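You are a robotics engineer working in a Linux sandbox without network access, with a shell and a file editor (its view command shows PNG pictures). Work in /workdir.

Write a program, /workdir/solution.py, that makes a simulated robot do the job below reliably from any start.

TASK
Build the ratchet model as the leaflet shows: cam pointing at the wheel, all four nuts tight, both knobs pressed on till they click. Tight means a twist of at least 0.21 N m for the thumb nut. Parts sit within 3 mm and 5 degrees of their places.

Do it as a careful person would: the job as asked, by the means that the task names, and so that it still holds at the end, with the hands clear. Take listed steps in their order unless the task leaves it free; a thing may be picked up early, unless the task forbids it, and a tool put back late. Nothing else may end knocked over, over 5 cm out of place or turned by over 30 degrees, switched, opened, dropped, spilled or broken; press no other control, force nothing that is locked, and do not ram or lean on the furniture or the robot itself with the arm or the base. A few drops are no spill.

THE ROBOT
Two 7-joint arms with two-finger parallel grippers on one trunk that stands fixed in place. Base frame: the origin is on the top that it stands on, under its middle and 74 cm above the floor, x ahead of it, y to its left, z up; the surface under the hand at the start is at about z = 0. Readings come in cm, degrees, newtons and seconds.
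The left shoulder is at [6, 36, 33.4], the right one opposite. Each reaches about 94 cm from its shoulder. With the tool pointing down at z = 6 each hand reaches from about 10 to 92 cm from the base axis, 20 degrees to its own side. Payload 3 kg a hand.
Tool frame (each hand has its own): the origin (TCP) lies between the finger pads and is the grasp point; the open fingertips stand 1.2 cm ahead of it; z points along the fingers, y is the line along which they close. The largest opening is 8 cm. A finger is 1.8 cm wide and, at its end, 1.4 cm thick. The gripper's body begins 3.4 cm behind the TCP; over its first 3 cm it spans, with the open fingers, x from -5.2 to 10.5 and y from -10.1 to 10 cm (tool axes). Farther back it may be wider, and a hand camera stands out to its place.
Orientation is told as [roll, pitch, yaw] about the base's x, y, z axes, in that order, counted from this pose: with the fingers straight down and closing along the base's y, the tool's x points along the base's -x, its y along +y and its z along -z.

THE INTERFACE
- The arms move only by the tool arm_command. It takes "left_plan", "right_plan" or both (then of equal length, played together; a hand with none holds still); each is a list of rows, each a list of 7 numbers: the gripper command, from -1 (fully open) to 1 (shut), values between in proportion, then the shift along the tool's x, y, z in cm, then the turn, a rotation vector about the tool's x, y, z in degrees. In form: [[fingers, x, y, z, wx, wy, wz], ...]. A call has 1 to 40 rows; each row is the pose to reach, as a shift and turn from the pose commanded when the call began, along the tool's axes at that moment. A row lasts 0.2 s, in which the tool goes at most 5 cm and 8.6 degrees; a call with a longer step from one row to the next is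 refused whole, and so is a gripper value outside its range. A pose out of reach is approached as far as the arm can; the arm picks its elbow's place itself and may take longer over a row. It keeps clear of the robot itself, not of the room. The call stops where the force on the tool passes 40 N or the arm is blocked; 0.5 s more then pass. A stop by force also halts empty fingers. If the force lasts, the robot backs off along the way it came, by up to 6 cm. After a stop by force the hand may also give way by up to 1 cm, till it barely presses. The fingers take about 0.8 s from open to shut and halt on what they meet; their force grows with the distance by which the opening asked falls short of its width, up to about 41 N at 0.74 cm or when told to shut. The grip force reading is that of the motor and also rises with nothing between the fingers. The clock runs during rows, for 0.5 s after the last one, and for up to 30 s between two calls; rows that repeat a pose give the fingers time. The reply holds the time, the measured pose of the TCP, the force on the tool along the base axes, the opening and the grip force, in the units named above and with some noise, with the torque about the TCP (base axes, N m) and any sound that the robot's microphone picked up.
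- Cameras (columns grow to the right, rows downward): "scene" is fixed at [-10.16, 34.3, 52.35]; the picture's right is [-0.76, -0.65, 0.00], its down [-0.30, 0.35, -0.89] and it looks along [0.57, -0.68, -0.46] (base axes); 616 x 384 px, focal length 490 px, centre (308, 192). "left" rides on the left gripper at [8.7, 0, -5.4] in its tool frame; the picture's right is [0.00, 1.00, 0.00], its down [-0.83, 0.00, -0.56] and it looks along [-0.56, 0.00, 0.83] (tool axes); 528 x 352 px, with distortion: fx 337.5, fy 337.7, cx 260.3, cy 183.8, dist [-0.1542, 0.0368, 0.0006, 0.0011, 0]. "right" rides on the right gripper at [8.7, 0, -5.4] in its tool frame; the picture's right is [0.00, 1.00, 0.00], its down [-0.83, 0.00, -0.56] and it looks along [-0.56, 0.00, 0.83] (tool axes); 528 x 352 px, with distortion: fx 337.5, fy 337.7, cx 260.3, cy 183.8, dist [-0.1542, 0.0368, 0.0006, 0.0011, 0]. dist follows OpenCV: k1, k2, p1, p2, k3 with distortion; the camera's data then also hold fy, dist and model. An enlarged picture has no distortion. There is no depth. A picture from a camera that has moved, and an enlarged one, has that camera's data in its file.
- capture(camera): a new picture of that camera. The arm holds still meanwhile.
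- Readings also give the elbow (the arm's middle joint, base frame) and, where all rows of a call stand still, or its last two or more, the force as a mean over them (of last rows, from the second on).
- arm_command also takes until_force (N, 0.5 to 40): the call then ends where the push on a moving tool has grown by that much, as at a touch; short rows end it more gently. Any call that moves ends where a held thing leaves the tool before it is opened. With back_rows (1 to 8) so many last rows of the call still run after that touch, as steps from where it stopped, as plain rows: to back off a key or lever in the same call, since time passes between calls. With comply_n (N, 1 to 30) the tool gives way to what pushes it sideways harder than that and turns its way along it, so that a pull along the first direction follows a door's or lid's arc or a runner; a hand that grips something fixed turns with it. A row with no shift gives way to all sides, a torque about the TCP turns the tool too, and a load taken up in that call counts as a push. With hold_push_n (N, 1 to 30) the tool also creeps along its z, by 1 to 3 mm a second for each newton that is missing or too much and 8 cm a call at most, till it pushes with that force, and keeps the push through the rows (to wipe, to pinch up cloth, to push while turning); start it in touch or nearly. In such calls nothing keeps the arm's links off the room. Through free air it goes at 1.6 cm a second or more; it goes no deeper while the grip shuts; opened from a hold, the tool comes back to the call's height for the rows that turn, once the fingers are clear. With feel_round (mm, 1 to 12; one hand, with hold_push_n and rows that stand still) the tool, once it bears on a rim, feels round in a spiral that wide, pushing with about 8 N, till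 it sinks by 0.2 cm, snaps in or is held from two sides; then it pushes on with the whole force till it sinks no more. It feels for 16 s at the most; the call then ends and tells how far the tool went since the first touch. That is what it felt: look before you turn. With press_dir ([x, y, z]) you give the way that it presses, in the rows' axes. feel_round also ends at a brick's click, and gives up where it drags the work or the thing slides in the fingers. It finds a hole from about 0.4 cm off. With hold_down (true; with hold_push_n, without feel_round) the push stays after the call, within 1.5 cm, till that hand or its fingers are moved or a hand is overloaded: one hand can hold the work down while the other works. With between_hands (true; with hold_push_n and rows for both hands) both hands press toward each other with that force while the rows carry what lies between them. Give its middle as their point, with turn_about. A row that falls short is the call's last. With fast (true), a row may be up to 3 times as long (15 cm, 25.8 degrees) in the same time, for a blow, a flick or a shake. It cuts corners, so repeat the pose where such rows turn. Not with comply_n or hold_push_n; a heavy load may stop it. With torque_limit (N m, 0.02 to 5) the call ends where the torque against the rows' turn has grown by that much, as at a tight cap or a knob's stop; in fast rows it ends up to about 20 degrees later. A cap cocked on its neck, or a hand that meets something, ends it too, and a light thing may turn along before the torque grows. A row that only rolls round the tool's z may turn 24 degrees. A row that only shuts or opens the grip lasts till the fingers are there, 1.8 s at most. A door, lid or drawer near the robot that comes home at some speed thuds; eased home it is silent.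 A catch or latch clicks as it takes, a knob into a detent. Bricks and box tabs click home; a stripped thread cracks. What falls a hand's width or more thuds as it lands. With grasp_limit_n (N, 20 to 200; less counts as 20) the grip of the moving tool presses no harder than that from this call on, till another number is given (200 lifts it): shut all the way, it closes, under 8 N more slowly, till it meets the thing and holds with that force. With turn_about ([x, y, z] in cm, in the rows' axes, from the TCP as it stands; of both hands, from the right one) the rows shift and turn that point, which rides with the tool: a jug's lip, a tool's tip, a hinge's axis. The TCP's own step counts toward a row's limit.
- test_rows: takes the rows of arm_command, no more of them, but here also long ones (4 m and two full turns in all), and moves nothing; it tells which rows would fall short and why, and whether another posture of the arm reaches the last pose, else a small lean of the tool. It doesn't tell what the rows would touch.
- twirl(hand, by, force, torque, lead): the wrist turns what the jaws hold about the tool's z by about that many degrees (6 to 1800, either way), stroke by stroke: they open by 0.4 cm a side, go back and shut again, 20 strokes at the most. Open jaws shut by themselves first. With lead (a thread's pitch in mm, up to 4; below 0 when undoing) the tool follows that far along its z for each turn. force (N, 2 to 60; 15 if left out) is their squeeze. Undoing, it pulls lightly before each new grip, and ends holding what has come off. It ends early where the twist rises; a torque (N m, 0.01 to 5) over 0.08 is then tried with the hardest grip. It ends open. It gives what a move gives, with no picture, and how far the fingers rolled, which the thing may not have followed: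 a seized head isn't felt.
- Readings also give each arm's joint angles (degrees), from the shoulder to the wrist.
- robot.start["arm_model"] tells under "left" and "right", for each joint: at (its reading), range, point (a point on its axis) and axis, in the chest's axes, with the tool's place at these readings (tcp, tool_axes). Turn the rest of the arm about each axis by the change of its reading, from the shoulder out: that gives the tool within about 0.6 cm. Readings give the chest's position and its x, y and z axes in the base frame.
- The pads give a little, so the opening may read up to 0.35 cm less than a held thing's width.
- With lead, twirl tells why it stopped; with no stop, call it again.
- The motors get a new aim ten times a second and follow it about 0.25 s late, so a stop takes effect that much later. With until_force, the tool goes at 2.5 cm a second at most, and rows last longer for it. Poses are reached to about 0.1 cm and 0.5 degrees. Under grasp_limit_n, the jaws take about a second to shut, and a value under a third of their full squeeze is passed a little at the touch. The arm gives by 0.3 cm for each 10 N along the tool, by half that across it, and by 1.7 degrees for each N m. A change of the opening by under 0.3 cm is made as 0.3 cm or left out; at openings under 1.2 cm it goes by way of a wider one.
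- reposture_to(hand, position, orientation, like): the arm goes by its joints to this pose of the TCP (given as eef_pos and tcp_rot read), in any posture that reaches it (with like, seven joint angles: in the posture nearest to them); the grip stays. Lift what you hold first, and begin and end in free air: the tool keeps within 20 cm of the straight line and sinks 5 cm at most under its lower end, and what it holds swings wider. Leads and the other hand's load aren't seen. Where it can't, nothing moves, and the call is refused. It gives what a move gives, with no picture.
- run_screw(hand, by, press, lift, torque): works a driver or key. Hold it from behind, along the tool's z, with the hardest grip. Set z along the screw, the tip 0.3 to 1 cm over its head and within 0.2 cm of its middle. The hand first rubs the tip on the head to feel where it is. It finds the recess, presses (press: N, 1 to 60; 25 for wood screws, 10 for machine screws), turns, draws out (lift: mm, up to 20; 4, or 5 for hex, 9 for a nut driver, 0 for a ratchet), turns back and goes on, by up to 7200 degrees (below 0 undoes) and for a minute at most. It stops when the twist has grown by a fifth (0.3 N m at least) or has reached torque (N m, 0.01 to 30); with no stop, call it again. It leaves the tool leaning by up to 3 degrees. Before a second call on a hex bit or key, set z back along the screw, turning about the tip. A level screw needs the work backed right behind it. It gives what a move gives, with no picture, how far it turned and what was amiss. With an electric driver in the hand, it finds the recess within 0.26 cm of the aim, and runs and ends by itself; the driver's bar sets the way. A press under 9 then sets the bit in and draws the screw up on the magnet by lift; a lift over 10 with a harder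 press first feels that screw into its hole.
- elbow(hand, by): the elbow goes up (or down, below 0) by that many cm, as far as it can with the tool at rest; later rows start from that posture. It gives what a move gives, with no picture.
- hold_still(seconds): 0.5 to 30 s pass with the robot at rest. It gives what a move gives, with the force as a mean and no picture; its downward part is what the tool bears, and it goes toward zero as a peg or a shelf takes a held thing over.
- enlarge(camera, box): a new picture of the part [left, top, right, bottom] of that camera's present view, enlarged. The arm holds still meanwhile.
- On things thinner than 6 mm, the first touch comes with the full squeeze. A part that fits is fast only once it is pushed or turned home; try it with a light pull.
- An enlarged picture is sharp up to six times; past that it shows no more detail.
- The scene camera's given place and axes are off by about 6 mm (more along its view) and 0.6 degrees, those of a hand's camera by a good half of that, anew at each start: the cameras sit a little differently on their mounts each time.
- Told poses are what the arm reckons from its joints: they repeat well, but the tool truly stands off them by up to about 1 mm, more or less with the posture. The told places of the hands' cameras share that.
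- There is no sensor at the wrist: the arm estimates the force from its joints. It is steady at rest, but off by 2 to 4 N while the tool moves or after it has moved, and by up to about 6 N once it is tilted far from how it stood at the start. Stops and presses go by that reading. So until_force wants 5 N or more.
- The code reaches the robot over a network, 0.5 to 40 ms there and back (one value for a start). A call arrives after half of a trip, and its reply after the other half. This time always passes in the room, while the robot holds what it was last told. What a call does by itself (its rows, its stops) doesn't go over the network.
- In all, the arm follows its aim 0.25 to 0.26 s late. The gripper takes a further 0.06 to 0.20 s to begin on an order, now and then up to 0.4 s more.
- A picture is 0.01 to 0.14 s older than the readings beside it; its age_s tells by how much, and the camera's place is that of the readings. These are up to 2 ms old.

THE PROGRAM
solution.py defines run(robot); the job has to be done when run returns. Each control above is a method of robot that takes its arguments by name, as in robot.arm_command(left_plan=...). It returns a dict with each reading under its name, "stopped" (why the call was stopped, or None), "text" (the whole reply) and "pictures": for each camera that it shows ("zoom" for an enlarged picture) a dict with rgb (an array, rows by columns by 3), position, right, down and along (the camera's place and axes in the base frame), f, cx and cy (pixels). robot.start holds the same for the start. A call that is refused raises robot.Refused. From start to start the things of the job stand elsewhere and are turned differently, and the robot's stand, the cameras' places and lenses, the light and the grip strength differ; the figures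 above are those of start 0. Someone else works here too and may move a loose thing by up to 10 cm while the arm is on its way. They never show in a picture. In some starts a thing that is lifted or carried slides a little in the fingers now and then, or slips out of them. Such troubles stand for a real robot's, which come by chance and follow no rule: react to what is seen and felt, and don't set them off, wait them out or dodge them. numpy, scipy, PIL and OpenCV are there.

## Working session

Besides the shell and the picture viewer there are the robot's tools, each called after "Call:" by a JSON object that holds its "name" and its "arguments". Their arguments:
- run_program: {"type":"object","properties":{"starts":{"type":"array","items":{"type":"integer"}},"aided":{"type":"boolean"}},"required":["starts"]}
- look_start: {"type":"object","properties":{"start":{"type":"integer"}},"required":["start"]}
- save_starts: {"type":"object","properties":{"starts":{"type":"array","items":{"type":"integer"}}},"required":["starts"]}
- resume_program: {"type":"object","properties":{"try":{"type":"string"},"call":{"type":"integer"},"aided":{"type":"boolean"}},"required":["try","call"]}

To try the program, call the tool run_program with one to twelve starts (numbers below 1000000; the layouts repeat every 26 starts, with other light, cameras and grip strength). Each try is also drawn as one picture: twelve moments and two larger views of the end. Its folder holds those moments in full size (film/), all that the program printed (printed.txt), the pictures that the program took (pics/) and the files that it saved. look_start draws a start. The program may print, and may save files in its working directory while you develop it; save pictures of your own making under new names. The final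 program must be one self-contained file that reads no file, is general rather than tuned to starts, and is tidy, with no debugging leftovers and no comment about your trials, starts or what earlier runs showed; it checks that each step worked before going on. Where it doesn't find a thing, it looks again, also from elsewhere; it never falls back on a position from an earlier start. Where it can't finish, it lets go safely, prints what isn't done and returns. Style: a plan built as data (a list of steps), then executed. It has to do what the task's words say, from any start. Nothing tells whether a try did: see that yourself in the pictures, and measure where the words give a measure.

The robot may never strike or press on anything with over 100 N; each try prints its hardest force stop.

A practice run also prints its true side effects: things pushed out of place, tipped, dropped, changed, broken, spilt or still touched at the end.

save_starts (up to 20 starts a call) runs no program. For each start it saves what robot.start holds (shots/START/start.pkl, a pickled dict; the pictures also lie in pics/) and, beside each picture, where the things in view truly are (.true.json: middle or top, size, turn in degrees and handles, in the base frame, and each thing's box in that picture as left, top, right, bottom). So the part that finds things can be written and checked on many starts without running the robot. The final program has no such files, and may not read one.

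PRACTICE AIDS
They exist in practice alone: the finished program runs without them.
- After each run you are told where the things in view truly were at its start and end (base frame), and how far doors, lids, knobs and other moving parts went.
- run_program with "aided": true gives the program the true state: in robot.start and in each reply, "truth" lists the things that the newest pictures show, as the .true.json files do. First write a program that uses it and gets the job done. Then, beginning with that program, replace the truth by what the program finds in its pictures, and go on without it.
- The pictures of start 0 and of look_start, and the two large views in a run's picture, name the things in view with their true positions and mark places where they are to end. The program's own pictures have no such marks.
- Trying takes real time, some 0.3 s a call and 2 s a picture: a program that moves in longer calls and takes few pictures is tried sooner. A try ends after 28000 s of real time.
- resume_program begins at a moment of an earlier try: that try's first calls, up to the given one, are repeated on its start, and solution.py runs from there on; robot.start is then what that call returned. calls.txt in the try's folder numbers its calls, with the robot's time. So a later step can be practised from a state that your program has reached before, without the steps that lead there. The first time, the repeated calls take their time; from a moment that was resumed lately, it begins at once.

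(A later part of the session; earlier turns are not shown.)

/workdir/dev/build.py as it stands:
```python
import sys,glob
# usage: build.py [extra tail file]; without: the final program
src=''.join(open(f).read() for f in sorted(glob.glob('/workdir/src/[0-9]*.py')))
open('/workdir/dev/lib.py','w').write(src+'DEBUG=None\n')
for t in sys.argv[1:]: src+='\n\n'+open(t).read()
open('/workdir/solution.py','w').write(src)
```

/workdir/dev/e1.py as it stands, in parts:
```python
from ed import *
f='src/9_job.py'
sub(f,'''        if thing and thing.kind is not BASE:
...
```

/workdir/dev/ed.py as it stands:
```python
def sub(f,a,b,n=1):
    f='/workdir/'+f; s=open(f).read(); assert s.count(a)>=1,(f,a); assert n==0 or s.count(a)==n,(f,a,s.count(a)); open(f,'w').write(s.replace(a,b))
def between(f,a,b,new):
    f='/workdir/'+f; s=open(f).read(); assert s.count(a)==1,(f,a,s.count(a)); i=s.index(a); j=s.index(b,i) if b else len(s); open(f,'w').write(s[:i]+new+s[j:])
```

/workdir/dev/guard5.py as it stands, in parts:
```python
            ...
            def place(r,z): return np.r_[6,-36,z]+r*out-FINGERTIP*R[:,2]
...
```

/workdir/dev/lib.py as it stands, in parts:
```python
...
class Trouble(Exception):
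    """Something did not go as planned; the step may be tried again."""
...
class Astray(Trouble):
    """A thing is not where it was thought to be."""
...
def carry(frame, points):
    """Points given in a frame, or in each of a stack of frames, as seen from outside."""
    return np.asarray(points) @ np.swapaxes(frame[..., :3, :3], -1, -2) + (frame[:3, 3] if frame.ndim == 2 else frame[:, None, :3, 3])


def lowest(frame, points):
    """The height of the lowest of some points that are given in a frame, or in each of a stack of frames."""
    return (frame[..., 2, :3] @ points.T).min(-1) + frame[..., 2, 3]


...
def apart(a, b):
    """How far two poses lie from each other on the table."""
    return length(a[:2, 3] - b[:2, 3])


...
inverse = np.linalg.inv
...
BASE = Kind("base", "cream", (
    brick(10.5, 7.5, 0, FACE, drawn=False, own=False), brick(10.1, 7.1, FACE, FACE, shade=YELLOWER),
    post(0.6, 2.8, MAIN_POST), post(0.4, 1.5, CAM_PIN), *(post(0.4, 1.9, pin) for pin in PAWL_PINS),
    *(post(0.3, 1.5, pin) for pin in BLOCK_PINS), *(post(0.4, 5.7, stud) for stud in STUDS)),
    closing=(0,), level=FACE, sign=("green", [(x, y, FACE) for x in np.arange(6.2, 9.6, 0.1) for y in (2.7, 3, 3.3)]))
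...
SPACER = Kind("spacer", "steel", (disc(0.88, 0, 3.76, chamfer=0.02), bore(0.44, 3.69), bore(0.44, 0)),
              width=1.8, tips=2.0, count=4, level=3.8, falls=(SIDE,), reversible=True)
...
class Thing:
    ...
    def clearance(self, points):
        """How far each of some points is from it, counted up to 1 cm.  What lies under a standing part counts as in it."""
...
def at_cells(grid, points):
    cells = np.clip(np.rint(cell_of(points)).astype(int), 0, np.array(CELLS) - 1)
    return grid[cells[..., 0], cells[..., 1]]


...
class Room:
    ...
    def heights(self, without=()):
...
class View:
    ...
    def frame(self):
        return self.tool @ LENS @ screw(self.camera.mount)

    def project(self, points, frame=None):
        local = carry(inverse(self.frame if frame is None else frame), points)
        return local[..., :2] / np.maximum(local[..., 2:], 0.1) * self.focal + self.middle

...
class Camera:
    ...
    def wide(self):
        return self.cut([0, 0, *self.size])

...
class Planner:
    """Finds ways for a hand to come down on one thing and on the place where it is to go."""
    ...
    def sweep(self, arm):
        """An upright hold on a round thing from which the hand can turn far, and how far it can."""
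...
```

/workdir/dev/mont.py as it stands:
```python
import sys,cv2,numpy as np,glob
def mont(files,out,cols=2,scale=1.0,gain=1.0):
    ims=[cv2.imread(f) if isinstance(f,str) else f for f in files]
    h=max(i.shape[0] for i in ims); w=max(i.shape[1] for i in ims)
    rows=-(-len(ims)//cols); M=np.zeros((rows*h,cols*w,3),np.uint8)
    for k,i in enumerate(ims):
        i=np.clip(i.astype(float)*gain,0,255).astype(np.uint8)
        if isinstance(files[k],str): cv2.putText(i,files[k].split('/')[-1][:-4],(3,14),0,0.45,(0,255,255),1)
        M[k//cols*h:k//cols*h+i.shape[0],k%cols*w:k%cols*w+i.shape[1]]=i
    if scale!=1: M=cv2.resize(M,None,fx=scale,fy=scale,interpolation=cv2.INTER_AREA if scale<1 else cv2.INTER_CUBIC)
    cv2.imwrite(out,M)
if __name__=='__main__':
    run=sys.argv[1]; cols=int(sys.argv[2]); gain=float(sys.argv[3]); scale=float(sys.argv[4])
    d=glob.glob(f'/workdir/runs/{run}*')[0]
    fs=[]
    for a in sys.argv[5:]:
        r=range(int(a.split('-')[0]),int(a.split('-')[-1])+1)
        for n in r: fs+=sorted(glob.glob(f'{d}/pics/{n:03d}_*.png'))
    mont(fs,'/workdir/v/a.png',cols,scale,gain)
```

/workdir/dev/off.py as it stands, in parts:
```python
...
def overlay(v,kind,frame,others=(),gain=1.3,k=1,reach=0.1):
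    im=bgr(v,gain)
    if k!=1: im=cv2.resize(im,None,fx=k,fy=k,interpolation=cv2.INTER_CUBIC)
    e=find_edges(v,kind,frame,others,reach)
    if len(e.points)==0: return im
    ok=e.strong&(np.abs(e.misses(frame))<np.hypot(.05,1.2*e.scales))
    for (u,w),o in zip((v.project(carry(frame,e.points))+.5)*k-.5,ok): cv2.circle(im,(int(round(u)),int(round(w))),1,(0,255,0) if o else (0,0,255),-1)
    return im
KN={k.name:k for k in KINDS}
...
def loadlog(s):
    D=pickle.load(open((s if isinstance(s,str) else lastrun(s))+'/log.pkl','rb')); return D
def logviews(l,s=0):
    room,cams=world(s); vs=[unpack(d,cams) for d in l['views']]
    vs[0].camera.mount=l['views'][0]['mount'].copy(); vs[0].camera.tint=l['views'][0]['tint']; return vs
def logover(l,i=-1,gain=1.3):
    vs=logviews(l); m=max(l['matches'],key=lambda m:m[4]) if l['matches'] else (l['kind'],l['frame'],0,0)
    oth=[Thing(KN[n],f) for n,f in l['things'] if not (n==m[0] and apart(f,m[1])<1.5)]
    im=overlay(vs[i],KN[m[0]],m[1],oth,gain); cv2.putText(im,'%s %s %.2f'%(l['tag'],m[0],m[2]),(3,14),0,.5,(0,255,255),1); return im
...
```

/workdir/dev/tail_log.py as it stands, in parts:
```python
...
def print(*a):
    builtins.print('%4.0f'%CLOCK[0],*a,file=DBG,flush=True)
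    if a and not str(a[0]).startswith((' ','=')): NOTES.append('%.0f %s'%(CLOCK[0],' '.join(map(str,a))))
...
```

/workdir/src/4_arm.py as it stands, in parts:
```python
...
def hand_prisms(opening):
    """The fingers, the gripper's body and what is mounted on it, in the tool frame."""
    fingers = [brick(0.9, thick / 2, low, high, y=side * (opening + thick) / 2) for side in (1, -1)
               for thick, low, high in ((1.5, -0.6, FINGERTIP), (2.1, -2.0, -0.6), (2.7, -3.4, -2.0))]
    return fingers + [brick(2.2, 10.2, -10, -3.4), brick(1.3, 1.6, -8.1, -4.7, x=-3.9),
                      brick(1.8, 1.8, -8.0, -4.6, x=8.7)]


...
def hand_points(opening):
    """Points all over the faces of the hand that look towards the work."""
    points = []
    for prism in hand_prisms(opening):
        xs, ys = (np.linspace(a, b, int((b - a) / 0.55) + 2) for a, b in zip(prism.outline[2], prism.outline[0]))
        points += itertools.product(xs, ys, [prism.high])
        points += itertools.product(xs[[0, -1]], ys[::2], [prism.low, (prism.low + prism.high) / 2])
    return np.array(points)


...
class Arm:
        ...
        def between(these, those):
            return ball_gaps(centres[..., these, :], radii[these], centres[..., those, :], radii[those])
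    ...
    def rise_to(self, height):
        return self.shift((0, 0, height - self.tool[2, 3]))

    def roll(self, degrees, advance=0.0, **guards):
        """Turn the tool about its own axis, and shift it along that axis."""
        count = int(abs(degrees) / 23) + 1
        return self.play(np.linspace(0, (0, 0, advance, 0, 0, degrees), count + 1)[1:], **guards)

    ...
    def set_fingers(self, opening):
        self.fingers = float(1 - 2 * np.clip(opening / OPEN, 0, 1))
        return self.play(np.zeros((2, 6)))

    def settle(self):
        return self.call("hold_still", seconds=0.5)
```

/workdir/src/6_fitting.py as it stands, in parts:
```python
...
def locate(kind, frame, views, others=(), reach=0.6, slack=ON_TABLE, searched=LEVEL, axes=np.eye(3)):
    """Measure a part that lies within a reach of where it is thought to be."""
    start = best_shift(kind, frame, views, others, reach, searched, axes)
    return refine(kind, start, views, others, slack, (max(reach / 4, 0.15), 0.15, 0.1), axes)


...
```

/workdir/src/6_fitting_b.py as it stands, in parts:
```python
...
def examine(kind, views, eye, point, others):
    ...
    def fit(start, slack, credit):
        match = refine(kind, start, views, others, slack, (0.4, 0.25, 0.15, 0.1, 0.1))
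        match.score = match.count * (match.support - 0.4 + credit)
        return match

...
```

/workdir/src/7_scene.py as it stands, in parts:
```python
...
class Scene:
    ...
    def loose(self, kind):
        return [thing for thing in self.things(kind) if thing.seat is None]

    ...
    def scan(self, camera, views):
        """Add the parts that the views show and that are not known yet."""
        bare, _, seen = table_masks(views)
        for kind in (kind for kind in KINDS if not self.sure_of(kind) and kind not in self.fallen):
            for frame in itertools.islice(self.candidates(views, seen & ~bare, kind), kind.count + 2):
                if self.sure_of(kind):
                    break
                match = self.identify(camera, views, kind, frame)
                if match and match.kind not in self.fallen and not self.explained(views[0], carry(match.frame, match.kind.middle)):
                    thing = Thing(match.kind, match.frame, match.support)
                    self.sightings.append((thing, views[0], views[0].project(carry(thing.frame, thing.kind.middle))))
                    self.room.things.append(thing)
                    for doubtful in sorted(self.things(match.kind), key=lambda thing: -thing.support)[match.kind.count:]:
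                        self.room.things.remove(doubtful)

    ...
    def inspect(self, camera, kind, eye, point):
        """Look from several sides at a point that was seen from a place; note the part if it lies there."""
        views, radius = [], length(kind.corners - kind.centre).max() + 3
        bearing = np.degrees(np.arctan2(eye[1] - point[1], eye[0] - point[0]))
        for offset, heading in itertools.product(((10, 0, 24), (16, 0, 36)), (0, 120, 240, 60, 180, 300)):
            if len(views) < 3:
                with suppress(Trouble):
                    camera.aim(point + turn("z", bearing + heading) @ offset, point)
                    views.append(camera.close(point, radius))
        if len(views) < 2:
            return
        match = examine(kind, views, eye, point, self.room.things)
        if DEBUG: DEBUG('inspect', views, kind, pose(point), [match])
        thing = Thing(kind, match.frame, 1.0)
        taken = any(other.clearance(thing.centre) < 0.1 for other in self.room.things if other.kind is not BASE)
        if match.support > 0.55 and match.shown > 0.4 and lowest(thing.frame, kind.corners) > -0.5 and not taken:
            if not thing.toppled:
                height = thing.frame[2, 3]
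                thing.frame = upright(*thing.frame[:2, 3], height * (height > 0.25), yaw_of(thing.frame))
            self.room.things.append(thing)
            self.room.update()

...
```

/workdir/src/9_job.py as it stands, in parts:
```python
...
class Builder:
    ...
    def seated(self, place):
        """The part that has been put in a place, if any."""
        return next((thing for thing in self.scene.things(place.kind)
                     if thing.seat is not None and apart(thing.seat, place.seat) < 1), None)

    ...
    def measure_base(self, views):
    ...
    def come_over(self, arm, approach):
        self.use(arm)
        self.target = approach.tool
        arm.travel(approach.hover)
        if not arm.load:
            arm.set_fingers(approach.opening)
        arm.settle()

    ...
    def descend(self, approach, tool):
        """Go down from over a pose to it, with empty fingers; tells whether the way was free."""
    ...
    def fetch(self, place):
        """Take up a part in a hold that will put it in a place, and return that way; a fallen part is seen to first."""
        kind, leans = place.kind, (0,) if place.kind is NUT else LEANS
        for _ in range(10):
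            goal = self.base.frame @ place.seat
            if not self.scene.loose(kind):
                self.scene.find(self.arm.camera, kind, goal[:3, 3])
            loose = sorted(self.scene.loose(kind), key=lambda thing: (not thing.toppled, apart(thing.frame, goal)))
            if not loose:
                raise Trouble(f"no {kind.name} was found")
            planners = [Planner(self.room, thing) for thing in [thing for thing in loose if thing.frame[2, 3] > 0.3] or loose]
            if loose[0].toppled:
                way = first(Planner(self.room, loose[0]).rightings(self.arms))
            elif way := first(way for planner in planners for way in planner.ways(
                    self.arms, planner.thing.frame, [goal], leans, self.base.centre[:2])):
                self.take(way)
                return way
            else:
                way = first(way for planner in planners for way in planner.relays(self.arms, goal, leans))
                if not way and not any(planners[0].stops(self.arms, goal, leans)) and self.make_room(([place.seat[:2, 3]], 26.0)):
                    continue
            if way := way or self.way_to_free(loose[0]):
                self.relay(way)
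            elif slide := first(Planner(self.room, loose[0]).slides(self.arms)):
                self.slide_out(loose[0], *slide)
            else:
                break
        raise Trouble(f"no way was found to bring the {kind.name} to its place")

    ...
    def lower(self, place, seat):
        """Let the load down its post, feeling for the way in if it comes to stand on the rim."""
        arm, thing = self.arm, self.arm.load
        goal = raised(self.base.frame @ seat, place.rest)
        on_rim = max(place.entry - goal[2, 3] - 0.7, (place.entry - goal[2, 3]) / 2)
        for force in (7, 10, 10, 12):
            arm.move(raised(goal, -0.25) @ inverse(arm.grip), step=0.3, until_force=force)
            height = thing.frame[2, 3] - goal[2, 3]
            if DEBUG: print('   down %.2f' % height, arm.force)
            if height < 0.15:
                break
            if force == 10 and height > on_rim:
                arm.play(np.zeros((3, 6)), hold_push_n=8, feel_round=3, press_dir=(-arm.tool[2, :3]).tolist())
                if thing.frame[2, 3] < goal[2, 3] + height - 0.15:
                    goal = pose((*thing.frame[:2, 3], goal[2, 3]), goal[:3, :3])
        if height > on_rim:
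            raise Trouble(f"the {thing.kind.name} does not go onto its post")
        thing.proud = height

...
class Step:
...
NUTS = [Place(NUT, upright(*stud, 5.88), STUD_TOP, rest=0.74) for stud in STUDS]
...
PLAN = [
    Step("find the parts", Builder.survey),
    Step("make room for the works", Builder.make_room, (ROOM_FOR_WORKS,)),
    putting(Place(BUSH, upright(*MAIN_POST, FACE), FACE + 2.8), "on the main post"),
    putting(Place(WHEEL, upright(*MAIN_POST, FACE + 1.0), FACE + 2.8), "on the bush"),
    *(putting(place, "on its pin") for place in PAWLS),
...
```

View /workdir/v/s.png

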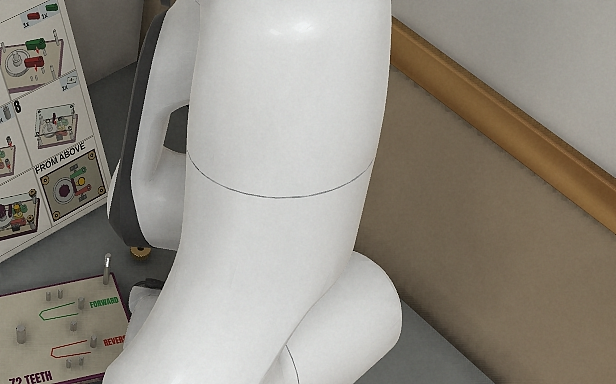

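```bash
cd /workdir/dev; cat > _e.py <<'E'
from ed import *
between('src/4_arm.py','''    """Points all over the faces of the hand''','''    return np.array(points)''','''    """Points all over the faces of the hand that can look down at the work."""
    points = []
    for prism in hand_prisms(opening):
        ends = zip((*prism.outline[2], prism.low), (*prism.outline[0], prism.high))
        xs, ys, zs = (np.linspace(a, b, int((b - a) / 0.7) + 2) for a, b in ends)
        points += itertools.product(xs, ys, zs[-1:])
        points += itertools.product(xs[[0, -1]], ys, zs[:-1])
''')
sub('src/9_job.py','max(place.entry - goal[2, 3] - 0.7,','max(place.entry - goal[2, 3] - 1.0,')
# sightings
sub('src/7_scene.py','''                    self.sightings.append((thing, views[0], views[0].project(carry(thing.frame, thing.kind.middle))))
''','''                    if not camera.calibrated:
                        self.sightings.append((thing, views[0], views[0].project(carry(thing.frame, thing.kind.middle))))
''')
# a found part has to rest on something
between('src/7_scene.py','''        thing = Thing(kind, match.frame, 1.0)
''','''            if not thing.toppled:''','''        thing = Thing(kind, match.frame, 1.0)
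        taken = any(other.clearance(thing.centre) < 0.1 for other in self.room.things if other.kind is not BASE)
        beneath = at_cells(self.room.heights() * (self.room.fixtures == 0), carry(thing.frame, kind.corners)).max()
        if match.support > 0.6 and match.shown > 0.4 and -0.8 < lowest(thing.frame, kind.corners) < beneath + 0.7 and not taken:
''')
sub('src/9_job.py','''        raise Trouble(f"no way was found to bring the {kind.name} to its place")''','''        raise Astray(loose[0], "cannot be brought to its place")''')
sub('src/6_fitting_b.py','''        match.score = match.count * (match.support - 0.4 + credit)
''','''        match.score = match.count * (match.support - 0.4 + credit + min(lowest(match.frame, kind.corners) + 0.4, 0))
''')
E
python3 _e.py; cat > tail_x.py <<'E'
def probe(self,place):
    nut=self.seated(place); planner=Planner(self.room,nut)
    (_,approach,stroke),arm=min([(o,a) for a in self.arms[:1] if (o:=planner.sweep(a))],key=lambda p:p[0][0])
    grip=inverse(nut.frame)@approach.tool
    self.come_over(arm,approach); self.measure_base([arm.camera.wide()]); self.descend(approach,nut.frame@grip)
    arm.roll(min(stroke,120)); 
    def series(n):
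        t=[]
        for _ in range(n): arm.roll(-1.5); t.append(arm.twist)
        return np.array(t)
    idle=series(14)
    arm.set_fingers(0); f=arm.settle()[arm.side+'_finger_force']; j=arm.joints[6]
    t=series(40)
    builtins.print('grip',f,'idle %.2f+-%.2f'%(idle.mean(),idle.std()),'turned %.0f'%(arm.joints[6]-j),(t-idle.mean()).reshape(-1,2).mean(1).round(2).tolist())
    arm.set_fingers(approach.opening); arm.rise_to(approach.height)
PLAN[24:]=[Step('probe',probe,(p,)) for p in NUTS]
E
python3 build.py tail_log.py tail_x.py; grep "twists\|step 24" ../runs/065_start39/dbg.txt | cut -c1-40; grep -n hold_still ../runs/065_start39/calls.txt | tail -32 | tr '\n' ' '
```

```text
 829    twists 0.093 [-0.04 -0.06  0.05 
 925    twists 0.148 [ 0.19  0.04  0.17 
 948    twists 0.253 [0.1  0.06 0.27 0.2
1017    twists 0.038 [-0.01  0.07  0.1  
1182    twists 0.182 [ 0.24  0.39  0.37 
1243    twists 0.019 [-0.06  0.2   0.12 
1339    twists 0.173 [ 0.17  0.18  0.21 
1411    twists 0.004 [-0.05  0.    0.12 
1545    twists 0.116 [ 0.27  0.28  0.24 
1550 == step 24 put the yellow knob on i
774:774 959.1 s hold_still 781:781 967.5 s hold_still 785:785 974.1 s hold_still 800:800 985.3 s hold_still 806:806 1000.4 s hold_still 963:963 1187.0 s hold_still 966:966 1193.1 s hold_still 973:973 1201.4 s hold_still 976:976 1207.8 s hold_still 990:990 1218.0 s hold_still 993:993 1225.8 s hold_still 1085:1085 1344.0 s hold_still 1088:1088 1351.7 s hold_still 1095:1095 1360.0 s hold_still 1103:1103 1373.2 s hold_still 1117:1117 1383.2 s hold_still 1121:1121 1394.0 s hold_still 1233:1233 1550.0 s hold_still 1238:1238 1559.3 s hold_still 1245:1245 1567.6 s hold_still 1249:1249 1574.9 s hold_still 1263:1263 1585.0 s hold_still 1266:1266 1589.3 s hold_still 1272:1272 1598.3 s hold_still 1276:1276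 1606.6 s hold_still 1283:1283 1614.7 s hold_still 1290:1290 1626.3 s hold_still 1304:1304 1636.9 s hold_still 1308:1308 1642.1 s hold_still 1314:1314 1651.3 s hold_still 1316:1316 1654.9 s hold_still 1323:1323 1656.1 s hold_still 
```

Call:
{"name": "resume_program", "arguments": {"try": "065_start39", "call": 1233}}

```text
start 39: the program ran to its end; ended at 1785 s after 266 calls; force stops 1, the hardest at 40 N; side effects: none; picture: runs/067_start39/film.png
truly, at the start (base frame, cm): ratchet model base middle [30.9, -40.0, 3.7], turned 22.0 degrees; wide bronze bush middle [28.3, -4.7, 0.5], turned 44.0 degrees; toothed ratchet wheel middle [27.3, -17.7, 2.5], turned -106.0 degrees; red model pawl middle [15.5, -75.2, 1.1], turned -95.0 degrees; yellow selector cam middle [14.4, -16.3, 2.9], turned -24.0 degrees; black spring block middle [53.0, -72.8, 1.1], turned 136.0 degrees; cover spacer middle [49.7, -29.4, 1.9], turned -15.0 degrees; cover spacer middle [39.2, -61.5, 1.9], turned -103.0 degrees; cover spacer middle [26.5, -59.1, 1.9], turned 79.0 degrees; cover spacer middle [41.5, -57.6, 1.9], turned -109.0 degrees; clear model cover middle [42.1, -13.0, 1.2], turned -86.0 degrees; thumb nut middle [31.6, -55.8, 0.8], turned 96.0 degrees; thumb nut middle [44.9, -61.9, 0.8], turned -173.0 degrees; thumb nut middle [31.3, -63.6, 0.8], turned -70.0 degrees; thumb nut middle [45.7, -74.9, 0.8], turned -41.0 degrees; big purple knob middle [48.5, -36.7, 1.6], turned 69.0 degrees
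truly, at the end (base frame, cm): ratchet model base middle [37.6, -32.8, 3.7], turned 66.0 degrees; toothed ratchet wheel middle [36.1, -36.3, 5.1], turned -96.0 degrees; green model pawl middle [35.9, -29.2, 2.7], turned 64.0 degrees; red model pawl middle [41.4, -31.7, 2.7], turned 67.0 degrees; yellow selector cam middle [38.6, -30.5, 4.5], turned 67.0 degrees; black spring block middle [42.7, -33.1, 2.7], turned -115.0 degrees; black spring block middle [33.9, -29.2, 2.7], turned 66.0 degrees; cover spacer middle [35.7, -22.2, 3.5], turned -101.0 degrees; cover spacer middle [28.5, -38.6, 3.5], turned -166.0 degrees; cover spacer middle [39.4, -43.5, 3.5], turned -49.0 degrees; cover spacer middle [46.7, -27.1, 3.5], turned -4.0 degrees; clear model cover middle [37.5, -32.8, 6.5], turned 66.0 degrees; thumb nut middle [35.8, -22.2, 6.6], turned 23.0 degrees; thumb nut middle [46.7, -27.0, 6.6], turned -128.0 degrees; thumb nut middle [39.4, -43.5, 6.7], turned 100.0 degrees; thumb nut middle [28.5, -38.6, 6.6], turned 39.0 degrees
grip 28.6 idle -0.02+-0.09 turned -58 [-0.15, -0.19, -0.14, -0.13, -0.15, -0.06, -0.21, -0.27, -0.33, -0.41, -0.23, -0.15, -0.12, -0.09, -0.31, -0.15, -0.01, 0.02, -0.07, -0.12]
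grip 27.9 idle -0.07+-0.09 turned -54 [-0.02, -0.08, -0.18, -0.31, -0.27, -0.08, -0.01, -0.12, -0.18, -0.29, -0.35, -0.28, -0.16, -0.15, -0.05, -0.05, 0.03, -0.0, 0.03, 0.04]
grip 27.7 idle 0.09+-0.04 turned -58 [-0.09, -0.13, -0.3, -0.31, -0.23, -0.07, 0.02, -0.22, -0.28, -0.15, -0.17, -0.12, -0.13, -0.08, -0.12, -0.07, -0.25, -0.2, 0.01, -0.02]
grip 27.4 idle 0.01+-0.08 turned -42 [-0.22, -0.32, -0.14, -0.26, -0.08, -0.14, -0.3, -0.3, -0.26, -0.27, -0.24, -0.29, -0.24, -0.1, -0.01, -0.04, -0.28, -0.17, -0.03, -0.14]
0 restored 065 24 1550.0 1548.1 | 1786 DONE | 1786 real 233s
```

```bash
cd /workdir/dev; python3 build.py tail_log.py; cat > _a.py <<'E'
from off import *
D=loadlog('/workdir/runs/065_start34')
ims=[logover(D['log'][i]) for i in (118,119,122)]
l=D['log'][119]; vs=logviews(l); oth=[Thing(KN[n],f) for n,f in l['things'] if not (n=='spacer' and apart(f,l['frame'])<1.5)]
m=locate(SPACER,l['frame'],vs[-1:],oth,1.5); print(m.support,m.shown,(m.frame-l['frame'])[:3,3]); ims.append(overlay(vs[-1],SPACER,m.frame,oth))
cv2.imwrite('/workdir/v/m.png',np.hstack([cv2.resize(i,(380,int(380*i.shape[0]/i.shape[1])))[:250] for i in ims]))
E
python3 _a.py; sed -n 100,232p ../src/6_fitting.py
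```

```text
0.10204081632653061 0.7050359712230215 [0.01 0.03 0.02]


def nudged(frame, change, pivot):
    """A pose shifted and turned along the axes of another."""
    return pivot @ screw(change) @ inverse(pivot) @ frame


def best_shift(kind, frame, views, others, reach, searched=LEVEL, axes=np.eye(3)):
    """The pose within a reach, along and about some axes, at which most of a part's edges are met."""
    pivot, along = pose(frame[:3, 3], axes), np.linspace(-reach, reach, 25)
    turns = np.degrees(along[::2] / kind.reach) if kind.closing else [0]
    ranges = [along] * 3 + [np.linspace(-1, 1, 13) * min(15, 60 / kind.extent)] * 2 + [turns]
    trials = np.array(list(itertools.product(*(values if wanted else [0] for values, wanted in zip(ranges, searched)))))
    scores = -1e-3 * length(trials)
    for edges in (find_edges(view, kind, frame, others, 1.5 * reach) for view in views):
        rates = np.array([edges.misses(nudged(frame, 0.01 * unit, pivot)) - edges.misses(frame) for unit in np.eye(6)])
        count = edges.votes.shape[1]
        index = np.rint(count / 2 - 0.5 + 200 * trials @ rates / edges.scales).astype(int).clip(0, count - 1)
        scores += edges.votes[np.arange(len(edges.points)), index].sum(1)
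    return nudged(frame, trials[scores.argmax()], pivot)


@dataclass
class Match:
    kind: Kind
    frame: np.ndarray
    support: float    # the share of the visible edges that were found where the drawing has them
    shown: float
    count: int = 0    # of the edge points that were looked for
    score: float = 0.0


def refine(kind, frame, views, others=(), slack=ON_TABLE, reaches=(0.4, 0.2, 0.1), axes=np.eye(3), mount_slack=np.zeros(6)):
    """Fit a part's pose, and if wanted the camera's mounting, to the edges in some views."""
    camera, slack = views[0].camera, np.r_[slack, mount_slack]
    free, first_mount, state = np.flatnonzero(slack), camera.mount.copy(), np.zeros(12)

    def placed(values):
        return nudged(frame, values[:6], pose(frame[:3, 3], axes))

    def misses(values):
        lens = LENS @ screw(first_mount + values[6:])
        return np.concatenate([edges.misses(placed(values), edges.view.tool @ lens) for edges in found])

    for reach in reaches:
        found = [find_edges(view, kind, placed(state), others, reach) for view in views]
        strong, scales = (np.concatenate([getattr(edges, name) for edges in found]) for name in ("strong", "scales"))
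        if strong.sum() < 12:
            return Match(kind, frame, 0.0, max(edges.share for edges in found))
        noise = np.hypot(0.015, 0.5 * scales)
        for softness in (reach, reach / 2, reach / 4, reach / 4):
            errors = misses(state)
            jacobian = np.stack([misses(state + 1e-3 * np.eye(12)[k]) - errors for k in free], 1) / 1e-3
            weights = strong / (1 + (errors / np.hypot(softness, noise)) ** 2) ** 2 / noise ** 2
            weights = weights * min(1, 60 * len(views) / strong.sum())
            normal = jacobian.T @ (jacobian * weights[:, None]) + np.diag(slack[free] ** -2.0)
            state[free] -= np.linalg.solve(normal, jacobian.T @ (weights * errors) + state[free] / slack[free] ** 2)
        camera.mount = first_mount + state[6:]
    support = (strong & (np.abs(misses(state)) < np.hypot(0.05, 1.2 * scales))).mean()
    return Match(kind, placed(state), support, max(edges.share for edges in found), len(strong))


def locate(kind, frame, views, others=(), reach=0.6, slack=ON_TABLE, searched=LEVEL, axes=np.eye(3)):
    """Measure a part that lies within a reach of where it is thought to be."""
    start = best_shift(kind, frame, views, others, reach, searched, axes)
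    return refine(kind, start, views, others, slack, (max(reach / 4, 0.15), 0.15, 0.1), axes)


# ---------------------------------------------------------------- finding a part by its colour and outline

def sketch(kind, yaw, slant, cell, half):
    """How a part shows in the evidence at its level, seen along a slant (cm aside per cm of height)."""
    image = np.zeros((2 * half + 1,) * 2, np.float32)
    side, top, hole = {"steel": (0, 1, -0.7), "black": (1, 0.6, 1)}.get(kind.colour, (1, 1, 0))

    def pixels(points):
        points = carry(upright(0, 0, 0, yaw), points)
        return ((points[:, :2] - (points[:, 2:] - kind.level) * slant) / cell + half)[:, ::-1]
    for prism in kind.prisms:
        if prism.own or (prism.drawn and prism.high > prism.low):
            fill(image, pixels(prism.corners()), side * prism.own)
            fill(image, pixels(prism.corners([prism.high])), top * prism.own)
        elif prism.shade == DARKER and prism.high > 0:
            fill(image, pixels(prism.corners()), hole)
    return cv2.GaussianBlur(image, (0, 0), 0.8)


def likely_places(kind, views, centre, radius, close=True):
    """Poses near a point at which the views look like the part, best first, each with its likeness."""
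    cell = (0.08 if close else 0.2) * (2.5 if kind is BASE else 1)
    eye = views[0].frame[:3, 3]
    slant = (eye[:2] - centre[:2]) / (eye[2] - kind.level) * close
    half = int((kind.reach + 0.6 + 1.2 * length(slant) + (kind is BASE)) / cell)
    steps = int(radius / cell)
    points = grid(centre[:2] - (half + steps) * cell, cell, (2 * (half + steps) + 1,) * 2, kind.level)
    evidence, seen = flatten(views, lambda view: view.evidence(kind.colour), points)
    if not seen.any():
        return []
    evidence = np.float32(np.where(seen, evidence, np.median(evidence[seen])))
    evidence += 0.04 * np.float32(np.indices(seen.shape).sum(0) % 2)
    yaws = range(0, 180 if kind.sign or kind is COVER else 360, 6 if close or kind is BASE else 20) if kind.closing else [0]
    sketches = [sketch(kind, yaw, slant, cell, half) for yaw in yaws]
    scores = np.array([cv2.matchTemplate(evidence, image, cv2.TM_CCOEFF_NORMED) for image in sketches])
    best, places = scores.max(0) * seen[half:-half, half:-half], []
    for i, j in np.argwhere((best == ndimage.maximum_filter(best, int(2.5 / cell))) & (best > 0.45)):
        which = scores[:, i, j].argmax()
        contrast = best[i, j] * evidence[i:i + 2 * half + 1, j:j + 2 * half + 1].std() / sketches[which].std()
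        if contrast > (0.08 if kind.colour == "steel" else 0.4):
            places.append((best[i, j], upright(*points[i + half, j + half, :2], 0, yaws[which])))
    return sorted(places, key=lambda place: -place[0])


def sign_strength(kind, frame, views):
    if not kind.sign:
        return 0.0
    colour, points = kind.sign
    values, seen = flatten(views, lambda view: view.evidence(colour), carry(frame, points)[None])
    return (values * seen).mean()


def recognise(kind, views, centre, radius, others):
    """The best match for this kind among what the views show near a point, or None."""
    matches = []
    for likeness, frame in likely_places(kind, views, centre, radius)[:2]:
        for yaw in {COVER: (0, 180, 12, 192, -12, 168)}.get(kind, (0, 180) if kind.sign else (0,)):
            start = frame @ upright(0, 0, 0, yaw)
            fits = [refine(kind, start, views, others, reaches=(0.6, 0.3, 0.15, 0.1))]
            if fits[0].support < 0.8:
                fits.append(locate(kind, start, views, others, 2.0 if kind is BASE else 0.8))
            for match in fits:
                match.score = match.support + likeness + 2 * sign_strength(kind, match.frame, views)
            matches += fits
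    return max(matches, key=lambda match: match.score, default=None)
```

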